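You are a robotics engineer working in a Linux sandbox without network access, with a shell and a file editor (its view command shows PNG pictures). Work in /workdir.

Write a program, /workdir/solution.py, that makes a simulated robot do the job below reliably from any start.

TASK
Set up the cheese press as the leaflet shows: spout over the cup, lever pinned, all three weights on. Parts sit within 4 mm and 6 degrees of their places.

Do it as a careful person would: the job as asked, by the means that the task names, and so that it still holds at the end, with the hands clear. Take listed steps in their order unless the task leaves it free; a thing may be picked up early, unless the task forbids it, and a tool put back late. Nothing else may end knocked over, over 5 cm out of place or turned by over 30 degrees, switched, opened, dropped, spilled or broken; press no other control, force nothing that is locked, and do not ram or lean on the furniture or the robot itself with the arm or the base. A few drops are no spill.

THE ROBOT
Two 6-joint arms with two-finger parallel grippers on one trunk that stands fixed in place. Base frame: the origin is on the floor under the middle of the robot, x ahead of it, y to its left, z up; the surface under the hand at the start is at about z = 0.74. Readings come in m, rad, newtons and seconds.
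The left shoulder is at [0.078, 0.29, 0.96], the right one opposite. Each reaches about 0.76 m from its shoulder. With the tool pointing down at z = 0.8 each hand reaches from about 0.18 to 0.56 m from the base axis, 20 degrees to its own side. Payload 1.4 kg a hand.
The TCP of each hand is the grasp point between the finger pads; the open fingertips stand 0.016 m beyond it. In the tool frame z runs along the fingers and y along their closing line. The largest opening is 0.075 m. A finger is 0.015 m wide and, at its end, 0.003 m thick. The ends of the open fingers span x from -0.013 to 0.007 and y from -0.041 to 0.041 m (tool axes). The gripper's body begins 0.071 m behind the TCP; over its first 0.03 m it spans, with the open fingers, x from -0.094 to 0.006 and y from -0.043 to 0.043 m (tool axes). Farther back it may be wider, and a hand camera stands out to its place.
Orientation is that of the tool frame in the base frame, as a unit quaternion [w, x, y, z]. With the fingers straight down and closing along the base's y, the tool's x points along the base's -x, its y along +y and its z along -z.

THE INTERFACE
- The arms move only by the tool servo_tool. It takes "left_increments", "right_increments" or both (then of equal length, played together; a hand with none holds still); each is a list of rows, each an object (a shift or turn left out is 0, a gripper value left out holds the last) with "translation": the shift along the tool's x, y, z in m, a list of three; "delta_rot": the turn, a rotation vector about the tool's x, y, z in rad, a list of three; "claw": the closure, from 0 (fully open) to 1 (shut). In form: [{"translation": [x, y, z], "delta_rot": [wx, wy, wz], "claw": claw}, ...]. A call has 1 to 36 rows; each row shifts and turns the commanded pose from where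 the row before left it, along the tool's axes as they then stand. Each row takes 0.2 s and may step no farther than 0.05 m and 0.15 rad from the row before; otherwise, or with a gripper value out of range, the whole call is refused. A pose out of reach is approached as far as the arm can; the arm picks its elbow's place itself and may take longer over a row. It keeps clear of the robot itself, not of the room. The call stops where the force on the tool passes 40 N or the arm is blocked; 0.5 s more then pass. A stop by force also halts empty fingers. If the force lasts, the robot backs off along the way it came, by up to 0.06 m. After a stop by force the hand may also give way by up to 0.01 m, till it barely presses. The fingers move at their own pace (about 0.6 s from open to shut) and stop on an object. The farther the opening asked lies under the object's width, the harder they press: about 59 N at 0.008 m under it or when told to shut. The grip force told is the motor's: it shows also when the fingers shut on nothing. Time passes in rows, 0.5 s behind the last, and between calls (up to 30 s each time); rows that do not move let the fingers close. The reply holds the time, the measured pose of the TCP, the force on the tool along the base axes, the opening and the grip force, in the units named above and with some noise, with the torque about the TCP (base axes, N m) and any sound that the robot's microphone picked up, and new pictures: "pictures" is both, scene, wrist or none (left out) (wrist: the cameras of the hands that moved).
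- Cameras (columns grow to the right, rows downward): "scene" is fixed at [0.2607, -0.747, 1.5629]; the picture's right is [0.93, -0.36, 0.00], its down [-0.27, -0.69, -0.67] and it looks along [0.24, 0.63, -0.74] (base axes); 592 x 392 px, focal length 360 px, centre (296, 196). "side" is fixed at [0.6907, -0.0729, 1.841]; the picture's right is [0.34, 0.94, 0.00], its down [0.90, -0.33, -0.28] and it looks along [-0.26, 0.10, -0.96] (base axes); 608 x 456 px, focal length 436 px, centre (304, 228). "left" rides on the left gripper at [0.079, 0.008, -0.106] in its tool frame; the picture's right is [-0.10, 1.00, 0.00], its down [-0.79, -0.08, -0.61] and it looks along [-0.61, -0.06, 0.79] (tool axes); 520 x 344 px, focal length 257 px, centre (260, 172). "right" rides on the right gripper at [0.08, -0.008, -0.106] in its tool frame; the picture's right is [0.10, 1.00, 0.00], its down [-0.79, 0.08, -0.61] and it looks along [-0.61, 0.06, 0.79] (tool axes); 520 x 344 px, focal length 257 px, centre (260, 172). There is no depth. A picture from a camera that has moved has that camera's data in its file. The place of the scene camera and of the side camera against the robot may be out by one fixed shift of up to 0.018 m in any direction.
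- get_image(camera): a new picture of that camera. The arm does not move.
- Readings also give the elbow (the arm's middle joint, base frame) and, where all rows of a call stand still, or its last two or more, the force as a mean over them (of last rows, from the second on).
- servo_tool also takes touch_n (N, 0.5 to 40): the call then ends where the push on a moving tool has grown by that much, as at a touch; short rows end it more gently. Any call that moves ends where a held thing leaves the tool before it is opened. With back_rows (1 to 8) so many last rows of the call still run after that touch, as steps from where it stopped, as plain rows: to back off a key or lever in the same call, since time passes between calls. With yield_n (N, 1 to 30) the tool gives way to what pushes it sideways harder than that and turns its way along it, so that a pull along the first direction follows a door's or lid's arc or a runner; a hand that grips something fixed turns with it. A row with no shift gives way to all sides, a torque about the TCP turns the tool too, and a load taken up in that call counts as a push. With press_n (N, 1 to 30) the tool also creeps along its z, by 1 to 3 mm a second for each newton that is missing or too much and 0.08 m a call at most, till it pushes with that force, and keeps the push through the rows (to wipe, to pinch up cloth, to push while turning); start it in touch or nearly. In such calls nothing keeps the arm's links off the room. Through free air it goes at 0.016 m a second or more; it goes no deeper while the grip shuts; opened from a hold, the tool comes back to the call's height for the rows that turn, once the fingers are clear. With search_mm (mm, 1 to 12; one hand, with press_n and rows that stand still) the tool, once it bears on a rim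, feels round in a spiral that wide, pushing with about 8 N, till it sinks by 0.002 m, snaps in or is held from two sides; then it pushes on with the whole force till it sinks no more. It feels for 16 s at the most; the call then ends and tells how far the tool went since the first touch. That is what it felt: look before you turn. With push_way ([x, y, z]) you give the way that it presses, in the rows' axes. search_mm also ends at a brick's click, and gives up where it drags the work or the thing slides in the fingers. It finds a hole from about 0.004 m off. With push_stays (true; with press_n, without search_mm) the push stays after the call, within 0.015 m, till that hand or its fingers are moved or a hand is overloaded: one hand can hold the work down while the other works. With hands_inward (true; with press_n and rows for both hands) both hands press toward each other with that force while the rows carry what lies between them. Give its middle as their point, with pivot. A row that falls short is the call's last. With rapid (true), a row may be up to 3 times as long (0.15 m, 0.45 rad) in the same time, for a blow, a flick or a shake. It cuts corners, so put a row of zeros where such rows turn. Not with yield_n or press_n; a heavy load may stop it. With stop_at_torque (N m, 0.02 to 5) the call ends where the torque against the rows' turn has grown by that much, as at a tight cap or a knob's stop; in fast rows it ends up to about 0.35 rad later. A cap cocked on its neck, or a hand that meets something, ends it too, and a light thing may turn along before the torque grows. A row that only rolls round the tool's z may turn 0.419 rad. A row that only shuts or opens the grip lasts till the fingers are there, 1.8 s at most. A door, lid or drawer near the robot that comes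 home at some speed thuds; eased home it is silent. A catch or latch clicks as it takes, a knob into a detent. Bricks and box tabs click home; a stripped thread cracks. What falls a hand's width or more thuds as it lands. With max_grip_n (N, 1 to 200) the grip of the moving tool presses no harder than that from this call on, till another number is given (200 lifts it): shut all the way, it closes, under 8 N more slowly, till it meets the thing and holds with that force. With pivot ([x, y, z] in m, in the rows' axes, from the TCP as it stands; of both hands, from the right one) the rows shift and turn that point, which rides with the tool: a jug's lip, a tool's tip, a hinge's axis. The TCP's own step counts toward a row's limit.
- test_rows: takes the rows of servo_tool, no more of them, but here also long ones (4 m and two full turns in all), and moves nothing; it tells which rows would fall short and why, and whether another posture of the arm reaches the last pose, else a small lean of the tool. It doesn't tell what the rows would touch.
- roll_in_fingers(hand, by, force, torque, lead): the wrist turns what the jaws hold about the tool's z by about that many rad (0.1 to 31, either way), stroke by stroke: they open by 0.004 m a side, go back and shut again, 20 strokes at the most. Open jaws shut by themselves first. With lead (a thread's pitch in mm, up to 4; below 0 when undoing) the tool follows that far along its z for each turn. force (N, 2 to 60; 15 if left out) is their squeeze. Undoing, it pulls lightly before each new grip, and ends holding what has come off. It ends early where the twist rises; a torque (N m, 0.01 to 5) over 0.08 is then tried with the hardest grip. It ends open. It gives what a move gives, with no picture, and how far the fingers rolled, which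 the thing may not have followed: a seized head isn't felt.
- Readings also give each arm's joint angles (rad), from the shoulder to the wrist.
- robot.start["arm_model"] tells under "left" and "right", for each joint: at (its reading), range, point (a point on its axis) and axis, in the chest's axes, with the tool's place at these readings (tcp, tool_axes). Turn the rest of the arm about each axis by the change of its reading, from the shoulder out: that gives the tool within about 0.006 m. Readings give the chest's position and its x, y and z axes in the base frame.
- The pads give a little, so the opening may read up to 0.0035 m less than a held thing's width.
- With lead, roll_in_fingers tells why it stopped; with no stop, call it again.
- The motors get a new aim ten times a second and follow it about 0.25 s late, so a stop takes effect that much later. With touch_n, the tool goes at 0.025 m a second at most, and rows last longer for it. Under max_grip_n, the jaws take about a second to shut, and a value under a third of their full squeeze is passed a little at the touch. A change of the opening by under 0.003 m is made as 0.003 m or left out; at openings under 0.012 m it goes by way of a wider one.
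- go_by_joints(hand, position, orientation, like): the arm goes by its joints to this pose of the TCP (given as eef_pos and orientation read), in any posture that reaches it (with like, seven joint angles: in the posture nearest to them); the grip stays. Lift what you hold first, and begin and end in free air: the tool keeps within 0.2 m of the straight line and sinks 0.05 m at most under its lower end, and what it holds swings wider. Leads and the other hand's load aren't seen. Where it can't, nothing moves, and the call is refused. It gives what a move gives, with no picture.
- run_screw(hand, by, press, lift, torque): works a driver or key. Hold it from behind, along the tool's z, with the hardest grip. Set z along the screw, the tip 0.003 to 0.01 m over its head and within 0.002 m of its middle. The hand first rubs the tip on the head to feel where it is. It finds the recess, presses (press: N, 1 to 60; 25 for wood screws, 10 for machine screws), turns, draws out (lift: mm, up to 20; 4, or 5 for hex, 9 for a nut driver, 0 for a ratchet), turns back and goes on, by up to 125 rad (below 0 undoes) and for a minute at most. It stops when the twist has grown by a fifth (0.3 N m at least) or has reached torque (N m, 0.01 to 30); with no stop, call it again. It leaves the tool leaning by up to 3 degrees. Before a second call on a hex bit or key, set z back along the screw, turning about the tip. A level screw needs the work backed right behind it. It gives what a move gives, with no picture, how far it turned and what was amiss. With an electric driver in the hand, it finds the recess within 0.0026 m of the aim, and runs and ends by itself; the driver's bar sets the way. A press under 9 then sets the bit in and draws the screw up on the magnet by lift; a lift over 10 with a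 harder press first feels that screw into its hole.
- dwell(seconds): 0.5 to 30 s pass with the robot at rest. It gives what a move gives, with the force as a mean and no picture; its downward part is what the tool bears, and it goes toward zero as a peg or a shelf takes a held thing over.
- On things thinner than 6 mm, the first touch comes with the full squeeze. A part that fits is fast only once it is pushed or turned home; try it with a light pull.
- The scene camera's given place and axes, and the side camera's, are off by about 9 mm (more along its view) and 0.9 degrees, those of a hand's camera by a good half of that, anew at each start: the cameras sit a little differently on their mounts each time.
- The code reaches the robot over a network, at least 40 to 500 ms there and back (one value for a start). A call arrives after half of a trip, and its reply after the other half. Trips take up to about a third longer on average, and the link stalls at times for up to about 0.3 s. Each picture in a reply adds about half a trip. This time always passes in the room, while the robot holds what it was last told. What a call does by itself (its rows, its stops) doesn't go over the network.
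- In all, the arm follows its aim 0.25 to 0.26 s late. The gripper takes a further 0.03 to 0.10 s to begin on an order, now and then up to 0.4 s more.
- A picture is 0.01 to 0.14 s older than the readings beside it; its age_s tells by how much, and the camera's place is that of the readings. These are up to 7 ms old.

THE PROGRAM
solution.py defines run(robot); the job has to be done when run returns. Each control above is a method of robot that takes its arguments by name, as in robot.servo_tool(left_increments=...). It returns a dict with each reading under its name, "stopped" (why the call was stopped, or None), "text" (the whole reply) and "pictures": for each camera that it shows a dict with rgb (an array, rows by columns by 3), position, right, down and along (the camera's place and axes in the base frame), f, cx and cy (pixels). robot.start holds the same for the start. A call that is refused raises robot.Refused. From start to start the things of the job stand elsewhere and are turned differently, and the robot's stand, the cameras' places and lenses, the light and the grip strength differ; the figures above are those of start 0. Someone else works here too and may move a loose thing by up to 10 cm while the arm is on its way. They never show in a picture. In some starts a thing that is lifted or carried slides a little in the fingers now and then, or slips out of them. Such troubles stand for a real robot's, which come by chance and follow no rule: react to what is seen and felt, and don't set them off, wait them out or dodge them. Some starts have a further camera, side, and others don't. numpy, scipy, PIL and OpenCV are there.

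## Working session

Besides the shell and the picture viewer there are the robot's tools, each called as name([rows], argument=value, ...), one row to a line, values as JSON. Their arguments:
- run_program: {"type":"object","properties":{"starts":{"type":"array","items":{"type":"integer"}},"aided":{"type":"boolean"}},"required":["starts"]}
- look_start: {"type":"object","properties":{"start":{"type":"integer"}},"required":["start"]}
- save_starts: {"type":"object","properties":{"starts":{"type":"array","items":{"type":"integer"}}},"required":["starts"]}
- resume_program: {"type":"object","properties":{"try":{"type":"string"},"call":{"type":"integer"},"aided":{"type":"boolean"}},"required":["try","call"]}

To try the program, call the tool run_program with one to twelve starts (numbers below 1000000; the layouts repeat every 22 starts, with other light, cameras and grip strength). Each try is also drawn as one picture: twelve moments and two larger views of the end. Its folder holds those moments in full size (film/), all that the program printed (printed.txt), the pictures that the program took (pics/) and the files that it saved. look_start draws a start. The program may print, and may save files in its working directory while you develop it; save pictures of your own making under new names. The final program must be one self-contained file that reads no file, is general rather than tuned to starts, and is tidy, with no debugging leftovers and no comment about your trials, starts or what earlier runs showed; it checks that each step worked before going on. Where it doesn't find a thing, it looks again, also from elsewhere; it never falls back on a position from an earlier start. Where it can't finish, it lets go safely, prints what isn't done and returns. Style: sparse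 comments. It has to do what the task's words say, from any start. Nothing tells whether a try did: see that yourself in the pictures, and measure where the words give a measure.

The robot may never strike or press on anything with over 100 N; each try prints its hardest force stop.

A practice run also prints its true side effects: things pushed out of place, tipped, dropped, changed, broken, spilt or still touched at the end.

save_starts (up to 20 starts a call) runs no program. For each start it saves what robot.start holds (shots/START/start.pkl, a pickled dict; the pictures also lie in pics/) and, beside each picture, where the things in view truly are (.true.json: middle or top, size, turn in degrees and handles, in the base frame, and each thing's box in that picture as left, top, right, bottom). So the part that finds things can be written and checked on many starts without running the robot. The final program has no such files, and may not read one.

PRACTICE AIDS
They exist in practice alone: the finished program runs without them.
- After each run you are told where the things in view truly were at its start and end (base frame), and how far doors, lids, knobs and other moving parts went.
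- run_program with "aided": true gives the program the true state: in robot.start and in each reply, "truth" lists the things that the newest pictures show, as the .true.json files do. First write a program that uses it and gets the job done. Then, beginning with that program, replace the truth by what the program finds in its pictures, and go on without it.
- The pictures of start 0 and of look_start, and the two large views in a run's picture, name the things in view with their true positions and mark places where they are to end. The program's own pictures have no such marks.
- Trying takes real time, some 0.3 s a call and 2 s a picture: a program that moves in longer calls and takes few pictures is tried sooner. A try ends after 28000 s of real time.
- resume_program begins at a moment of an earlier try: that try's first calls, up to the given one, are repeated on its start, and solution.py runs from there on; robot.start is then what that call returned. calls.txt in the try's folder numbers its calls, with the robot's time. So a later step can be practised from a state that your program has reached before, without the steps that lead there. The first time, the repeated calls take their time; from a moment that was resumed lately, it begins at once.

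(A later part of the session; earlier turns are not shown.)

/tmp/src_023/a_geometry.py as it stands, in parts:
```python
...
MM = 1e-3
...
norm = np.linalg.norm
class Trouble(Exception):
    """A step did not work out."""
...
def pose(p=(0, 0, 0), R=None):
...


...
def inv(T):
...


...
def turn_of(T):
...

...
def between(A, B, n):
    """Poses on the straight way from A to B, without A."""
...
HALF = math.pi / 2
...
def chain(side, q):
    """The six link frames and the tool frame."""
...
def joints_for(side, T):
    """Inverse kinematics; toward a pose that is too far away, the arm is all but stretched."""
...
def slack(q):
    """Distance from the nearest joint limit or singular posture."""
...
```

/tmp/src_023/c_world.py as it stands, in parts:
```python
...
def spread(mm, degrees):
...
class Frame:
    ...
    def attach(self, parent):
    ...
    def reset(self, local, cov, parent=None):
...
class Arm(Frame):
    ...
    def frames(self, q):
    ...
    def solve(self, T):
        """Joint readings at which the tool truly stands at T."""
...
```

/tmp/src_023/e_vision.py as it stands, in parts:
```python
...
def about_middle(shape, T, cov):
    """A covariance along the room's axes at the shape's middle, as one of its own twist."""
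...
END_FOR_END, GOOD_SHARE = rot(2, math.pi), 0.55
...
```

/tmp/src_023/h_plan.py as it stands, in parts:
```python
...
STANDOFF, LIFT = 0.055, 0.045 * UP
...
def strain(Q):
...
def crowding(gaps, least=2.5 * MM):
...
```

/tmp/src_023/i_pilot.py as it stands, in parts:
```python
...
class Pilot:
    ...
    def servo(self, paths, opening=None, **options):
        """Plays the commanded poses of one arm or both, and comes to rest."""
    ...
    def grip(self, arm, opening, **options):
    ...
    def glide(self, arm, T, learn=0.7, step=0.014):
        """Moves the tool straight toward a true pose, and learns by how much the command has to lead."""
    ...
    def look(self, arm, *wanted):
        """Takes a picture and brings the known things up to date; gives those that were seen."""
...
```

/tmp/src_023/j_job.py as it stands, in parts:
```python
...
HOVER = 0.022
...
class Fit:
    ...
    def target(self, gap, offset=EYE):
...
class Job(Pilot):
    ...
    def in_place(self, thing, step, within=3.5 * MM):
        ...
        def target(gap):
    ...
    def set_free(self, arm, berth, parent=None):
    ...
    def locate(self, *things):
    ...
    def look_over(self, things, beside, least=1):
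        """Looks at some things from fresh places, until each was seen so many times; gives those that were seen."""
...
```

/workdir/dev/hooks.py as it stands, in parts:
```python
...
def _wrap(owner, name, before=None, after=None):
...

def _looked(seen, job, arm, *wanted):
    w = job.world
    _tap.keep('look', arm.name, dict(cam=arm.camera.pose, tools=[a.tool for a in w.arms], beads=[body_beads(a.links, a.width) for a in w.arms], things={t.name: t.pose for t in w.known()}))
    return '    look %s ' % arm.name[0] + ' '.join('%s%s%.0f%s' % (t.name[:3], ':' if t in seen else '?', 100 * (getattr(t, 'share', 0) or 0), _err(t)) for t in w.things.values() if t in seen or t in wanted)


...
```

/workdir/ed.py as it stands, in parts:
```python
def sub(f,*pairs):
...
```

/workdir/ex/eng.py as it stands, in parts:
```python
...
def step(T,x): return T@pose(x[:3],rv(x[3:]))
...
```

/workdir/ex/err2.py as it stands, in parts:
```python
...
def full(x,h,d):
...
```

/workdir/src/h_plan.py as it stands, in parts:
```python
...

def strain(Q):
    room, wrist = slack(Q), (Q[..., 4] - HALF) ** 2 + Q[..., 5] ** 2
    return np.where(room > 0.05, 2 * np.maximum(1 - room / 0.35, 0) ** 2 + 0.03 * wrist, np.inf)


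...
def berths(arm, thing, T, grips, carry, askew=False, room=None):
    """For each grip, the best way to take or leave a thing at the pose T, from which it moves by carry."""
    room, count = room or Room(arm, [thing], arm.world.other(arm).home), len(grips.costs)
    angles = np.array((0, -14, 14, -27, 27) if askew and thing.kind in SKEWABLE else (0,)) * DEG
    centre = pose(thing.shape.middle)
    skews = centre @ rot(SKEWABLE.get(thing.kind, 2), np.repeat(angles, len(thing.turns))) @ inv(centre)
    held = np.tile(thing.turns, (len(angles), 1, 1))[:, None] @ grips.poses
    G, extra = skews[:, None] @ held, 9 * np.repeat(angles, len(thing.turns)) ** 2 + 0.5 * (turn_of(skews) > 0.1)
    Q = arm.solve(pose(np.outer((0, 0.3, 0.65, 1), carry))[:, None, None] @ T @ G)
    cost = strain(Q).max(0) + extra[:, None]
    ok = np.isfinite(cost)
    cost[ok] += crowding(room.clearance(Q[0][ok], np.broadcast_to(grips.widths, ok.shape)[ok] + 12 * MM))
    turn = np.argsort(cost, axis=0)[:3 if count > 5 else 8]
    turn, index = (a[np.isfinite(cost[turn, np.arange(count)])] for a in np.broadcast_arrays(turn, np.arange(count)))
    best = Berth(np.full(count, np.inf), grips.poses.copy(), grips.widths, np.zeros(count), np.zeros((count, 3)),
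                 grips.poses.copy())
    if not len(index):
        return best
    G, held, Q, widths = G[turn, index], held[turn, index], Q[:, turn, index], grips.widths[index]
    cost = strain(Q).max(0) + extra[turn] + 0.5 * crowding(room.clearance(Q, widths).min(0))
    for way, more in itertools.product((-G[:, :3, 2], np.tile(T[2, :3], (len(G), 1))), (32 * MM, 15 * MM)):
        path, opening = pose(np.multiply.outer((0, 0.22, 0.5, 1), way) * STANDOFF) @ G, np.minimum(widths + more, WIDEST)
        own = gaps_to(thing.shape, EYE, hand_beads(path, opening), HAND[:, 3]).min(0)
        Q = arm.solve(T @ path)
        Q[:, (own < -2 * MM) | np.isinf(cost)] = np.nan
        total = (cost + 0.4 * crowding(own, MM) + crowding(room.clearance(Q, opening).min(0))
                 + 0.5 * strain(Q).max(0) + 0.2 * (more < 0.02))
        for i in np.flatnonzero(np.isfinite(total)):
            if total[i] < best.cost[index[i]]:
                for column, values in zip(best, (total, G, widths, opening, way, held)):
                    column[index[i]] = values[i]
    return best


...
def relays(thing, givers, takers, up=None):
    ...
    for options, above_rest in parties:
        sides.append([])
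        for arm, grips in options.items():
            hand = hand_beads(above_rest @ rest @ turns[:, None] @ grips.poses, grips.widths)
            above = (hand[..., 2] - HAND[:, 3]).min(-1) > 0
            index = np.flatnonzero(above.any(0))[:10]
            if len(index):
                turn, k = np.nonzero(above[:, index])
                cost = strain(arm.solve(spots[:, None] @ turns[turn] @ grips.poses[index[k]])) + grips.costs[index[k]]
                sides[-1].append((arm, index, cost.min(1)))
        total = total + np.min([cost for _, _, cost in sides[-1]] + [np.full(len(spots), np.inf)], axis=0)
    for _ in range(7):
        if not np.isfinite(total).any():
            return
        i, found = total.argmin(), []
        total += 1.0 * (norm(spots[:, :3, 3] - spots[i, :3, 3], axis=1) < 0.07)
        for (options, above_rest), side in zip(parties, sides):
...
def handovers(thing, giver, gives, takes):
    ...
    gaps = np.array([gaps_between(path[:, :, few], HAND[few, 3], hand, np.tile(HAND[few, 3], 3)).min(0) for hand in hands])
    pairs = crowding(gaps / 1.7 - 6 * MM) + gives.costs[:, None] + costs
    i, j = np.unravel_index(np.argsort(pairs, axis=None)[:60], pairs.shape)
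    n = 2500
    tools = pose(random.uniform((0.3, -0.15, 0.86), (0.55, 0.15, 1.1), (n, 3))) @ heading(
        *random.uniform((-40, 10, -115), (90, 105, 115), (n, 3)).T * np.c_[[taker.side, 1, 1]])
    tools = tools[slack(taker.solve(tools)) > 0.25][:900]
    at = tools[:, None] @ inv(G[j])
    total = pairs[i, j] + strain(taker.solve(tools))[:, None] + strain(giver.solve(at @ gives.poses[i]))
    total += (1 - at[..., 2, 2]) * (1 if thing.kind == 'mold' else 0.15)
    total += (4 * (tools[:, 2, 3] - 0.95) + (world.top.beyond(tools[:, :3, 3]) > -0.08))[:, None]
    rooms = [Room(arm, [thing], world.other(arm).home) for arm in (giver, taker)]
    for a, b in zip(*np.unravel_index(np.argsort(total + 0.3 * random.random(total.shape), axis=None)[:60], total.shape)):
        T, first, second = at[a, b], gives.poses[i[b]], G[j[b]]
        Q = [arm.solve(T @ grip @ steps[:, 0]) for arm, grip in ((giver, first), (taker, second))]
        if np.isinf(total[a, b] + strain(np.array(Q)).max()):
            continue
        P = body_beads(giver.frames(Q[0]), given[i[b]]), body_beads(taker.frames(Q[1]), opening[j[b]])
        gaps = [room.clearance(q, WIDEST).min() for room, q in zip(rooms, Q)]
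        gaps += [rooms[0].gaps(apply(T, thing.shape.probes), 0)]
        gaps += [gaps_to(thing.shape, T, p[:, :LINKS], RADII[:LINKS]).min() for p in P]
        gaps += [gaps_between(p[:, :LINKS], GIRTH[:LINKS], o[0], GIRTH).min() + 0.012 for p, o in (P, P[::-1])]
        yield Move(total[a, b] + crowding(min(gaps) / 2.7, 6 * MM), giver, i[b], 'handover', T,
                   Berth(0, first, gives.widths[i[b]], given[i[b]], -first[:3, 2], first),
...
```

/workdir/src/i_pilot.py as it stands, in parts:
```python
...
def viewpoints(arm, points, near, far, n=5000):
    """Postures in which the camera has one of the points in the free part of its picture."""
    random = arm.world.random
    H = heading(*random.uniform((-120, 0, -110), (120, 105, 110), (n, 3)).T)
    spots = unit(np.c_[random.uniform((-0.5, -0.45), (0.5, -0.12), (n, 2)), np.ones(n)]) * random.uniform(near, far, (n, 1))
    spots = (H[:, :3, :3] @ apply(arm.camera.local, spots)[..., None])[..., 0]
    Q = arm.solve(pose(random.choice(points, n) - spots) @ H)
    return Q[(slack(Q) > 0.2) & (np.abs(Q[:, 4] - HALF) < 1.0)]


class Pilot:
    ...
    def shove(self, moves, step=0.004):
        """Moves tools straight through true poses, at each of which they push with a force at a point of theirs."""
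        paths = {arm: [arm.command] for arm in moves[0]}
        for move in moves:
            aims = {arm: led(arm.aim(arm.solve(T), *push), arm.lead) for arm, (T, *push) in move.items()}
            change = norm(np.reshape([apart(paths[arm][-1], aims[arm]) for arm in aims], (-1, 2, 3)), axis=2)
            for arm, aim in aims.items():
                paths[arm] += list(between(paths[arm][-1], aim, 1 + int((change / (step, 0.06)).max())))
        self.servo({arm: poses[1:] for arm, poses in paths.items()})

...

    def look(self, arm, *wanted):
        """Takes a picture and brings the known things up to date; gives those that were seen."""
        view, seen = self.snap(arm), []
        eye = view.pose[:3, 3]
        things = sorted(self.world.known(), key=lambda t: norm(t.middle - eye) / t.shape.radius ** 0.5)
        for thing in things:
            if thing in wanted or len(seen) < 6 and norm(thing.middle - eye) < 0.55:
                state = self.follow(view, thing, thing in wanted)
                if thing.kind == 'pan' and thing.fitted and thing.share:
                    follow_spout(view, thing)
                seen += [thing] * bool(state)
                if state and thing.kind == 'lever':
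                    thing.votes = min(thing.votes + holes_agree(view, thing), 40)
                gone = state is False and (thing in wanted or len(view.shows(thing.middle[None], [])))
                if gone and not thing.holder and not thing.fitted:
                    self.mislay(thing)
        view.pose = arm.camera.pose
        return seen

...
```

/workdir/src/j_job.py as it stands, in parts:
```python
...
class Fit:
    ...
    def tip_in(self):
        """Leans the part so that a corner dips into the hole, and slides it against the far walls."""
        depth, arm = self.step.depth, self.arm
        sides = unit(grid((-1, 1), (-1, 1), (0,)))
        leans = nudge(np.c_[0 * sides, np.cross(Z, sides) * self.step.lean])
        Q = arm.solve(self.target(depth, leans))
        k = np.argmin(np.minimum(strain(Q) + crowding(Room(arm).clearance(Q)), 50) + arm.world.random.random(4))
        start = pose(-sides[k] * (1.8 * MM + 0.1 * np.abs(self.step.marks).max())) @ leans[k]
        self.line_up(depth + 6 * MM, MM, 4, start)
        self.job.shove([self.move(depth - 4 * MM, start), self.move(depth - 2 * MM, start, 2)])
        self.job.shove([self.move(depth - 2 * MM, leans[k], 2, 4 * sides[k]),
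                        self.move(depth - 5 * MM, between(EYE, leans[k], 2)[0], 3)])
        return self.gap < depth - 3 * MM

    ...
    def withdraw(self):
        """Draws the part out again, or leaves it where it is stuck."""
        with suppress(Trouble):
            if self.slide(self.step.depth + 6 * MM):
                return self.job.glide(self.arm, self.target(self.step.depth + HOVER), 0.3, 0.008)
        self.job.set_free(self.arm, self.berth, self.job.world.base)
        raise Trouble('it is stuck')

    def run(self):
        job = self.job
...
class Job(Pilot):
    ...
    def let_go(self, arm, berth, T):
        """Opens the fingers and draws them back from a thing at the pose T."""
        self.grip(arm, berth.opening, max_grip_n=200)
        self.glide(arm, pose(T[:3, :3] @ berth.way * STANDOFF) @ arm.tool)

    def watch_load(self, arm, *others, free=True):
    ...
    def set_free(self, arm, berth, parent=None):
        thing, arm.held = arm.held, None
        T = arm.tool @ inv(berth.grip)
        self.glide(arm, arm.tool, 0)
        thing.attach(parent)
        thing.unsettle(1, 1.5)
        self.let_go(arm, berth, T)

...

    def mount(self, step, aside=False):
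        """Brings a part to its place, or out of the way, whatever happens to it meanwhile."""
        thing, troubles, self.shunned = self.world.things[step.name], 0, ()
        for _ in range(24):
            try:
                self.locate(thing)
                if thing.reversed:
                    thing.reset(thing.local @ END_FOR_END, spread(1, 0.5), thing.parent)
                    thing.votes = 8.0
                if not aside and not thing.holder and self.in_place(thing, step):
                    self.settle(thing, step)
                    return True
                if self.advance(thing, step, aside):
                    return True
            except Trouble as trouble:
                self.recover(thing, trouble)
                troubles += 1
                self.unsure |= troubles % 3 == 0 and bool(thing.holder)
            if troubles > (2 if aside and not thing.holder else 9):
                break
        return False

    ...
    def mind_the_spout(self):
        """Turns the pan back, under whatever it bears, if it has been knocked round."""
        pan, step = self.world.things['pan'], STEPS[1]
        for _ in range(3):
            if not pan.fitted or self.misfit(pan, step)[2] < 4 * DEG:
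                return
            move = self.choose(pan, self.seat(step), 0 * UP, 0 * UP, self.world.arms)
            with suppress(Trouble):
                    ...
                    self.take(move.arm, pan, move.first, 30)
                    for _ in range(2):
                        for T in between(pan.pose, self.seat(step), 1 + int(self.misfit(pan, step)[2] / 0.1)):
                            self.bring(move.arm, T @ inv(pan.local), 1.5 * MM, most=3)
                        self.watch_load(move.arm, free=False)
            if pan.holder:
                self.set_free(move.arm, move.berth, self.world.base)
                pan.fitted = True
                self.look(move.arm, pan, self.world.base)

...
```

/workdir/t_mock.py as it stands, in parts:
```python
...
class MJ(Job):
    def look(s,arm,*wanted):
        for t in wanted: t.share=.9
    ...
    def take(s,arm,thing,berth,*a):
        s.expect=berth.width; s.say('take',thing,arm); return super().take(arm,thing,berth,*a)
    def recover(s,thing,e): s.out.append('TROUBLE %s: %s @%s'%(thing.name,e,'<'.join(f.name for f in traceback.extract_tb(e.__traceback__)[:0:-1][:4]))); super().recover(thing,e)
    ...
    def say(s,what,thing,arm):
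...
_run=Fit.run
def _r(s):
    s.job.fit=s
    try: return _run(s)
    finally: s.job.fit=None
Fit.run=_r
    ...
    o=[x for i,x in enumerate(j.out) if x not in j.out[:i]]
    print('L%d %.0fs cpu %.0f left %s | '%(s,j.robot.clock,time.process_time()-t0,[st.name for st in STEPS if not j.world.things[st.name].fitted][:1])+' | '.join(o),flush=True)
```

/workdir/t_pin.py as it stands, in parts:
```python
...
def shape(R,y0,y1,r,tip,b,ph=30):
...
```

```bash
cd /workdir; cat ed.py | head -30; grep -n "strain(" src/*.py t_*.py dev/*.py | cut -c1-170
python - <<'E'
from ed import sub
sub('h_plan','''def strain(Q):
    room, wrist = slack(Q), (Q[..., 4] - HALF) ** 2 + Q[..., 5] ** 2
    return np.where(room > 0.05, 2 * np.maximum(1 - room / 0.35, 0) ** 2 + 0.03 * wrist, np.inf)
''','''def strain(arm, Q):
    """A cost for postures near a joint's limit or full stretch, and for those in which the readings are far out."""
    room, cost = slack(Q), np.full(Q.shape[:-1], np.inf)
    q, ok = Q[room > 0.05], room > 0.05
    true, read = arm.frames(q)[6], chain(arm.side, q)[6]
    elbow = np.minimum(q[:, 2], joints_for(arm.side, true)[:, 2] + 0.18)
    excess = [1 - room[ok] / 0.35, (0.75 - elbow) / 0.18, (norm((true - read)[:, :3, 3], axis=1) - 0.042) / 0.008]
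    cost[ok] = 2 * (np.maximum(excess, 0) ** 2).sum(0) + 0.03 * ((q[:, 4] - HALF) ** 2 + q[:, 5] ** 2)
    return cost
''',
'''    cost = strain(Q).max(0) + extra[:, None]
    ok = np.isfinite(cost)
''','''    toil = strain(arm, Q).max(0) + extra[:, None]
    cost, ok = toil.copy(), np.isfinite(toil)
''',
"    cost = strain(Q).max(0) + extra[turn] + 0.5 * crowding(","    cost = toil[turn, index] + 0.5 * crowding(",
"+ 0.5 * strain(Q).max(0) +","+ 0.5 * strain(arm, Q).max(0) +",
"cost = strain(arm.solve(spots[:, None] @ turns[turn] @ grips.poses[index[k]])) + grips.costs[index[k]]",
"cost = strain(arm, arm.solve(spots[:, None] @ turns[turn] @ grips.poses[index[k]])) + grips.costs[index[k]]",
"pairs[i, j] + strain(taker.solve(tools))[:, None] + strain(giver.solve(at @ gives.poses[i]))",
"pairs[i, j] + strain(taker, taker.solve(tools))[:, None] + strain(giver, giver.solve(at @ gives.poses[i]))",
"if np.isinf(total[a, b] + strain(np.array(Q)).max()):","if np.isinf(total[a, b]) or slack(np.array(Q)).min() <= 0.05:")
sub('i_pilot',"    return Q[(slack(Q) > 0.2) & (np.abs(Q[:, 4] - HALF) < 1.0)]",
"    return Q[(strain(arm, Q) < 0.7) & (slack(Q) > 0.2) & (np.abs(Q[:, 4] - HALF) < 1.0)]",
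'''            for arm, aim in aims.items():
                paths[arm] += list(between(paths[arm][-1], aim, 1 + int((change / (step, 0.06)).max())))
''','''            stretched = any(joints_for(arm.side, T)[2] < 0.75 for arm in aims for T in (paths[arm][-1], aims[arm]))
            count = 1 + int((change / (min(step, 0.004) if stretched else step, 0.06)).max())
            for arm, aim in aims.items():
                paths[arm] += list(between(paths[arm][-1], aim, count))
''',
"    def look(self, arm, *wanted):","    def look(self, arm, *wanted, rested=False):",
'''                if gone and not thing.holder and not thing.fitted:
''','''                if gone and thing is self.world.base and not rested:  # the hand may still be on its way
                    with suppress(Trouble):
                        self.servo({arm: [arm.command] * 20})
                    return self.look(arm, *wanted, rested=True)
                if gone and not thing.holder and not thing.fitted:
''')
sub('j_job',"np.minimum(strain(Q) + crowding(","np.minimum(strain(arm, Q) + crowding(",
'''                return self.job.glide(self.arm, self.target(self.step.depth + HOVER), 0.3, 0.008)
        self.job.set_free(self.arm, self.berth, self.job.world.base)
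        raise Trouble('it is stuck')
''','''                self.job.glide(self.arm, self.target(self.step.depth + HOVER), 0.3, 0.008)
        if self.gap < self.step.depth - 3 * MM:
            self.job.set_free(self.arm, self.berth, self.job.world.base)
            raise Trouble('it is stuck')
''',
'''        self.grip(arm, berth.opening, max_grip_n=200)
        self.glide(arm, pose(T[:3, :3] @ berth.way * STANDOFF) @ arm.tool)
''','''        for _ in range(2):
            with suppress(Trouble):
                self.grip(arm, berth.opening, max_grip_n=200)
            if arm.width > berth.opening - 4 * MM:
                break
        self.glide(arm, pose(T[:3, :3] @ berth.way * STANDOFF) @ arm.tool)
''',
'''        self.glide(arm, arm.tool, 0)
        thing.attach(parent)
''','''        with suppress(Trouble):
            self.glide(arm, arm.tool, 0)
        thing.attach(parent)
''',
'''    def mount(self, step, aside=False):
''','''    def look_in_place(self, thing, step):
        """Looks whether a lost part has come to sit in its place."""
        last, seat, support = thing.pose, self.seat(step), self.world.things[step.support]
        seat = seat @ thing.turns[turn_of(inv(last) @ seat @ thing.turns).argmin()]
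        thing.reset(inv(support.pose) @ seat, about_middle(thing.shape, seat, spread(1, 1)), support)
        thing.known, there = True, False
        try:
            there = all(self.look_over([thing], support) and thing.share > GOOD_SHARE for _ in range(2))
        finally:
            thing.known = there and self.in_place(thing, step)
            if not thing.known:
                thing.reset(last, spread(1, 1))

    def mount(self, step, aside=False):
''',
'''                self.locate(thing)
                if thing.reversed:
''','''                near = norm((thing.pose - self.seat(step))[:3, 3]) < step.depth + 0.05
                self.locate()
                if not (thing.known or aside) and (near or troubles > 1):
                    self.look_in_place(thing, step)
                self.locate(thing)
                if thing.reversed:
''')
E
sed -i 's/^def _looked(seen, job, arm, \*wanted):/def _looked(seen, job, arm, *wanted, **k):/' dev/hooks.py
cat >> dev/hooks.py <<'E'
_wrap(Job, 'look_in_place', lambda j, t, s: '  IN_PLACE? ' + t.name, lambda r, j, t, s: '  IN_PLACE %s %s %.2f' % (t.name, t.known, t.share or 0))
E
cat build.py; cat S.py | head
```

```text
def sub(f,*pairs):
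    f=f if '/' in f else '/workdir/src/'+f+'.py'*('.' not in f)
    s=open(f).read()
    for a,b in zip(pairs[::2],pairs[1::2]):
        assert s.count(a)==1,(f,a,s.count(a)); s=s.replace(a,b)
    open(f,'w').write(s)
def cut(f,a,b,new):
    f=f if '/' in f else '/workdir/src/'+f+'.py'*('.' not in f)
    s=open(f).read(); assert s.count(a)==1,(f,a,s.count(a)); i=s.index(a); j=s.index(b,i) if b else len(s)
    open(f,'w').write(s[:i]+new+s[j:])
src/h_plan.py:67:def strain(Q):
src/h_plan.py:86:    cost = strain(Q).max(0) + extra[:, None]
src/h_plan.py:96:    cost = strain(Q).max(0) + extra[turn] + 0.5 * crowding(room.clearance(Q, widths).min(0))
src/h_plan.py:103:                 + 0.5 * strain(Q).max(0) + 0.2 * (more < 0.02))
src/h_plan.py:146:                cost = strain(arm.solve(spots[:, None] @ turns[turn] @ grips.poses[index[k]])) + grips.costs[index[k]]
src/h_plan.py:182:    total = pairs[i, j] + strain(taker.solve(tools))[:, None] + strain(giver.solve(at @ gives.poses[i]))
src/h_plan.py:189:        if np.isinf(total[a, b] + strain(np.array(Q)).max()):
src/j_job.py:89:        k = np.argmin(np.minimum(strain(Q) + crowding(Room(arm).clearance(Q)), 50) + arm.world.random.random(4))
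"""build.py [final | NAME]: concatenates src/*.py (+ dev/hooks.py + dev/NAME.py) into solution.py"""
import sys,glob
def source(): return ''.join(open(f).read() for f in sorted(glob.glob('/workdir/src/*.py')))
if __name__=='__main__':
    s=source()
    if sys.argv[1]!='final':
        s+='\n\n'+open('/workdir/dev/hooks.py').read()
        for n in sys.argv[1:]:
            if '=' in n: s+='\n'+n+'\n'
            elif n!='dev': s+='\n\n'+open(f'/workdir/dev/{n}.py').read()
    compile(s,'solution.py','exec')
    open('/workdir/solution.py','w').write(s.rstrip()+'\n')
    print(len(s.splitlines()),'lines')
import sys,types,glob
for _f in sorted(glob.glob('/workdir/src/*.py')): exec(compile(open(_f).read(),_f,'exec'))
np.set_printoptions(precision=2,suppress=True,linewidth=170)
```

```bash
cd /workdir; export OMP_NUM_THREADS=1 OPENBLAS_NUM_THREADS=1; python - <<'E'
from ed import sub
sub('/workdir/t_mock.py',"def look(s,arm,*wanted):","def look(s,arm,*wanted,**k):",
"    try: return _run(s)\n","    try:\n        e=s.arm.solve(s.target(0))[2]\n        if e<.75: s.job.out.append('stretch %s %.2f'%(s.thing.name,e))\n        return _run(s)\n",
"s.expect=berth.width; s.say('take',thing,arm);","s.expect=berth.width; s.say('take',thing,arm); s.takes=getattr(s,'takes',0)+1; e=arm.solve(thing.pose@berth.grip)[2]; e<.7 and s.out.append('far %s %.2f'%(thing.name,e));",
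"print('L%d %.0fs cpu %.0f left %s | '%(s,","print('L%d takes %d %.0fs cpu %.0f left %s | '%(s,j.takes,")
E
(python t_mock.py 13 0 2 4 6 8 10 12 14 16 18 > /tmp/m1.txt 2>&1 &  python t_mock.py 1 3 5 7 9 11 15 17 19 20 21 > /tmp/m2.txt 2>&1; wait); cat /tmp/m1.txt /tmp/m2.txt | cut -c1-400
```

```text
L13 takes 20 936s cpu 53 left [] | ASIDE plunger | ASIDE lever
L0 takes 15 625s cpu 40 left [] | 
L2 takes 16 704s cpu 34 left [] | stretch lever 0.72
L4 takes 16 664s cpu 38 left [] | 
L6 takes 18 760s cpu 44 left [] | ASIDE weight 3 | stretch pan 0.73
L8 takes 14 649s cpu 35 left [] | 
L10 takes 18 740s cpu 41 left [] | 
L12 takes 17 695s cpu 37 left [] | 
L14 takes 16 686s cpu 44 left [] | 
L16 takes 18 751s cpu 38 left [] | stretch follower 0.73
L18 takes 19 764s cpu 43 left [] | 
L1 takes 16 671s cpu 34 left [] | 
L3 takes 16 644s cpu 34 left [] | 
L5 takes 15 652s cpu 38 left [] | 
L7 takes 18 725s cpu 42 left [] | 
L9 takes 17 720s cpu 42 left [] | 
L11 takes 16 687s cpu 38 left [] | 
L15 takes 19 767s cpu 37 left [] | ASIDE spindle
L17 takes 16 664s cpu 39 left [] | 
L19 takes 15 642s cpu 39 left [] | 
L20 takes 17 704s cpu 33 left [] | 
L21 takes 16 677s cpu 40 left [] | 
```

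```bash
cd /workdir; cat > dev/seat.py <<'E'
_m2 = Job.mount
def _mt(job, step, *a, **k):
    thing = job.world.things[step.name]
    if not a and thing.known and not thing.holder and job.world.base.known:
        last = thing.pose
        thing.known = False
        with suppress(Trouble): job.look_in_place(thing, step)
        say('EMPTY SEAT', thing.name, thing.known)
        thing.reset(last, about_middle(thing.shape, last, spread(1.5, .5))); thing.known = True
    r = _m2(job, step, *a, **k)
    if r and not a:
        thing.known = thing.fitted = False
        r = _m2(job, step)
        say('FULL SEAT', thing.name, r)
    return r
Job.mount = _mt
E
python build.py dev seat LIMIT=2600
```

```text
2952 lines
```

run_program(starts=[222,224])

```text
start 222: the program ran to its end; ended at 1456 s after 734 calls; force stops 0; side effects: none; picture: runs/026_start222/film.png
truly, at the start (base frame, m): cheese press base middle [0.574, 0.016, 0.844], turned -91.0 degrees; whey cup middle [0.708, 0.315, 0.757], turned 113.0 degrees; drip pan middle [0.413, 0.308, 0.75], turned -80.0 degrees; curd mold middle [0.568, 0.238, 0.77], turned 179.0 degrees; follower middle [0.382, -0.109, 0.757], turned 16.0 degrees; guide post middle [0.626, -0.17, 0.831], turned -78.0 degrees; cross bar middle [0.467, -0.324, 0.749], turned 99.0 degrees; plunger middle [0.743, -0.345, 0.78], turned 108.0 degrees; press lever middle [0.558, -0.309, 0.75], turned -88.0 degrees; pivot pin middle [0.373, 0.146, 0.749], turned -159.0 degrees; weight spindle middle [0.618, -0.247, 0.79], turned -13.0 degrees; iron weight middle [0.365, -0.274, 0.748], turned -40.0 degrees; iron weight middle [0.497, -0.54, 0.748], turned 95.0 degrees; iron weight middle [0.375, -0.536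, 0.748], turned 99.0 degrees
truly, at the end (base frame, m): cheese press base middle [0.574, 0.016, 0.844], turned -91.0 degrees; whey cup middle [0.494, 0.016, 0.763], turned 100.0 degrees; drip pan middle [0.587, 0.015, 0.798], turned -90.0 degrees; curd mold middle [0.607, 0.014, 0.822], turned 179.0 degrees; follower middle [0.607, 0.014, 0.847], turned 48.0 degrees; guide post middle [0.604, -0.075, 0.857], turned -90.0 degrees; cross bar middle [0.606, 0.015, 0.889], turned -91.0 degrees; plunger middle [0.605, 0.015, 0.903], turned 89.0 degrees; press lever middle [0.605, -0.039, 0.925], turned -90.0 degrees; pivot pin middle [0.597, 0.106, 0.928], turned -90.0 degrees; weight spindle middle [0.604, -0.185, 0.954], turned -39.0 degrees; iron weight middle [0.603, -0.185, 0.942], turned 43.0 degrees; iron weight middle [0.605, -0.185, 0.958], turned 163.0 degrees; iron weight middle [0.603, -0.185, 0.973], turned 139.0 degrees
The press is set up.

start 224: the program ran to its end; ended at 1577 s after 696 calls; force stops 0; side effects: none; picture: runs/026_start224/film.png
truly, at the start (base frame, m): cheese press base middle [0.494, 0.06, 0.844], turned -90.0 degrees; whey cup middle [0.317, 0.127, 0.757], turned 168.0 degrees; drip pan middle [0.32, 0.298, 0.75], turned 2.0 degrees; curd mold middle [0.463, 0.286, 0.77], turned 108.0 degrees; follower middle [0.335, -0.007, 0.757], turned -105.0 degrees; guide post middle [0.682, 0.037, 0.831], turned -74.0 degrees; cross bar middle [0.434, -0.289, 0.749], turned 89.0 degrees; plunger middle [0.633, -0.421, 0.78], turned -51.0 degrees; press lever middle [0.52, -0.277, 0.75], turned -90.0 degrees; pivot pin middle [0.45, 0.448, 0.749], turned 54.0 degrees; weight spindle middle [0.681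, -0.331, 0.754], turned -84.0 degrees; iron weight middle [0.327, -0.165, 0.748], turned -131.0 degrees; iron weight middle [0.343, -0.272, 0.748], turned 136.0 degrees; iron weight middle [0.329, -0.489, 0.748], turned 66.0 degrees
truly, at the end (base frame, m): cheese press base middle [0.494, 0.06, 0.844], turned -90.0 degrees; whey cup middle [0.411, 0.061, 0.763], turned 119.0 degrees; drip pan middle [0.505, 0.062, 0.798], turned -90.0 degrees; curd mold middle [0.525, 0.064, 0.822], turned 86.0 degrees; follower middle [0.525, 0.065, 0.847], turned -94.0 degrees; guide post middle [0.525, -0.03, 0.857], turned -90.0 degrees; cross bar middle [0.525, 0.06, 0.889], turned -90.0 degrees; plunger middle [0.525, 0.06, 0.903], turned -90.0 degrees; press lever middle [0.525, 0.004, 0.925], turned -90.0 degrees; pivot pin middle [0.516, 0.149, 0.928], turned -90.0 degrees; weight spindle middle [0.525, -0.142, 0.954], turned -99.0 degrees; iron weight middle [0.526, -0.141, 0.942], turned -167.0 degrees; iron weight middle [0.526, -0.142, 0.973], turned -138.0 degrees; iron weight middle [0.526, -0.142, 0.958], turned 119.0 degrees
The press is set up.
```

```bash
cd /workdir; grep -h "IN_PLACE \|SEAT\|TROUBLE\|!!\|MISLAID\|END" runs/026_start22[24]/log.txt | cut -c1-160
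```

```text
  53  152.2   MISLAID cup
  53  152.2   IN_PLACE cup False 0.21 [2.1s]
  53  152.2 EMPTY SEAT cup False
  84  203.8   IN_PLACE cup True 0.66 
  84  203.8 FULL SEAT cup True
  92  229.3   MISLAID pan
  92  229.3   IN_PLACE pan False 0.10 [1.6s]
  92  229.3 EMPTY SEAT pan False
 124  276.2   IN_PLACE pan True 0.62 
 124  276.2 FULL SEAT pan True
 135  308.6   IN_PLACE mold False 0.23 [2.2s]
 135  308.6 EMPTY SEAT mold False
 186  385.0   IN_PLACE mold False 0.52 
 211  477.3   TROUBLE mold: it is not to be found
 216  494.8   IN_PLACE mold True 0.74 
 216  494.8 FULL SEAT mold True
 221  509.4   IN_PLACE follower False 0.41 
 221  509.4 EMPTY SEAT follower False
 253  560.6   IN_PLACE follower True 0.83 
 253  560.6 FULL SEAT follower True
 255  564.0   MISLAID post
 255  564.0   IN_PLACE post False 0.19 
 255  564.0 EMPTY SEAT post False
 292  628.1   IN_PLACE post True 0.70 
 292  628.1 FULL SEAT post True
 303  660.9   IN_PLACE bar False 0.23 [1.9s]
 303  660.9 EMPTY SEAT bar False
 360  759.8   IN_PLACE bar True 0.69 
 360  759.8 FULL SEAT bar True
 365  774.2   IN_PLACE plunger False 0.41 
 365  774.2 EMPTY SEAT plunger False
 428  868.9   IN_PLACE plunger True 0.67 
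 428  868.9 FULL SEAT plunger True
 439  899.2   IN_PLACE lever False 0.37 [1.8s]
 439  899.2 EMPTY SEAT lever False
 487  983.6   IN_PLACE lever True 0.88 
 487  983.6 FULL SEAT lever True
 498 1018.5   MISLAID pin
 498 1018.5   IN_PLACE pin False 0.09 [1.7s]
 498 1018.5 EMPTY SEAT pin False
 566 1115.8   IN_PLACE pin True 0.68 
 566 1115.8 FULL SEAT pin True
 577 1151.3   IN_PLACE spindle False 0.36 [1.7s]
 577 1151.3 EMPTY SEAT spindle False
 617 1224.5   IN_PLACE spindle True 0.65 
 617 1224.5 FULL SEAT spindle True
 619 1229.7   MISLAID weight 1
 619 1229.7   IN_PLACE weight 1 False 0.26 
 619 1229.7 EMPTY SEAT weight 1 False
 652 1289.1   IN_PLACE weight 1 True 0.94 
 652 1289.1 FULL SEAT weight 1 True
 654 1294.8   IN_PLACE weight 2 False 0.46 
 654 1294.8 EMPTY SEAT weight 2 False
 688 1353.1   IN_PLACE weight 2 True 0.77 
 688 1353.1 FULL SEAT weight 2 True
 690 1359.2   IN_PLACE weight 3 False 0.37 
 690 1359.2 EMPTY SEAT weight 3 False
 693 1371.1   MISLAID weight 3
 693 1371.1   TROUBLE weight 3: it has moved
 728 1433.3   IN_PLACE weight 3 True 0.62 
 728 1433.3 FULL SEAT weight 3 True
 734 1456.0 END cpu 149 mem 306
  48  164.5   MISLAID cup
  48  164.5   IN_PLACE cup False 0.19 
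  48  164.5 EMPTY SEAT cup False
  76  221.4   IN_PLACE cup False 0.54 
  78  226.6 FULL SEAT cup True
  83  245.2   MISLAID pan
  83  245.2   IN_PLACE pan False 0.11 
  83  245.2 EMPTY SEAT pan False
 112  302.4   IN_PLACE pan True 0.76 
 112  302.4 FULL SEAT pan True
 120  330.2   MISLAID mold
 120  330.2   IN_PLACE mold False 0.21 
 120  330.2 EMPTY SEAT mold False
 152  384.4   IN_PLACE mold True 0.87 
 152  384.4 FULL SEAT mold True
 163  426.0   IN_PLACE follower False 0.34 [2.0s]
 163  426.0 EMPTY SEAT follower False
 202  526.6   IN_PLACE follower True 0.84 
 202  526.6 FULL SEAT follower True
 204  529.8   MISLAID post
 204  529.8   IN_PLACE post False 0.14 
 204  529.8 EMPTY SEAT post False
 241  607.1   IN_PLACE post True 0.71 
 241  607.1 FULL SEAT post True
 243  611.6   MISLAID bar
 243  611.6   IN_PLACE bar False 0.23 
 243  611.6 EMPTY SEAT bar False
 269  679.8    !! servo_tool {'stopped': 'stopped in row 8 (left hand): the arm was blocked; the commanded pose is now the measured one'}
 269  679.8   TROUBLE bar: stopped in row 8 (left hand): the arm was blocked; the commanded pose is now the measured one
 302  743.2   IN_PLACE bar True 0.82 
 302  743.2 FULL SEAT bar True
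 304  746.9   MISLAID plunger
 304  746.9   IN_PLACE plunger False 0.20 
 304  746.9 EMPTY SEAT plunger False
 342  829.2   IN_PLACE plunger True 0.74 
 342  829.2 FULL SEAT plunger True
 344  833.5   MISLAID lever
 344  833.5   IN_PLACE lever False 0.28 
 344  833.5 EMPTY SEAT lever False
 435  999.3   IN_PLACE lever True 0.84 
 435  999.3 FULL SEAT lever True
 446 1040.0   IN_PLACE pin False 0.17 [1.7s]
 446 1040.0 EMPTY SEAT pin False
 532 1202.8   IN_PLACE pin True 0.77 
 532 1202.8 FULL SEAT pin True
 534 1209.1   MISLAID spindle
 534 1209.1   IN_PLACE spindle False 0.18 
 534 1209.1 EMPTY SEAT spindle False
 586 1323.0   IN_PLACE spindle True 0.69 
 586 1323.0 FULL SEAT spindle True
 588 1327.6   MISLAID weight 1
 588 1327.6   IN_PLACE weight 1 False 0.21 
 588 1327.6 EMPTY SEAT weight 1 False
 622 1401.1   IN_PLACE weight 1 True 0.86 
 622 1401.1 FULL SEAT weight 1 True
 626 1410.9   IN_PLACE weight 2 False 0.86 
 626 1410.9 EMPTY SEAT weight 2 False
 658 1482.7   IN_PLACE weight 2 True 0.75 
 658 1482.7 FULL SEAT weight 2 True
 660 1486.3   IN_PLACE weight 3 False 0.49 
 660 1486.3 EMPTY SEAT weight 3 False
 690 1552.5   IN_PLACE weight 3 True 0.67 
 690 1552.5 FULL SEAT weight 3 True
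 696 1577.2 END cpu 126 mem 307
```

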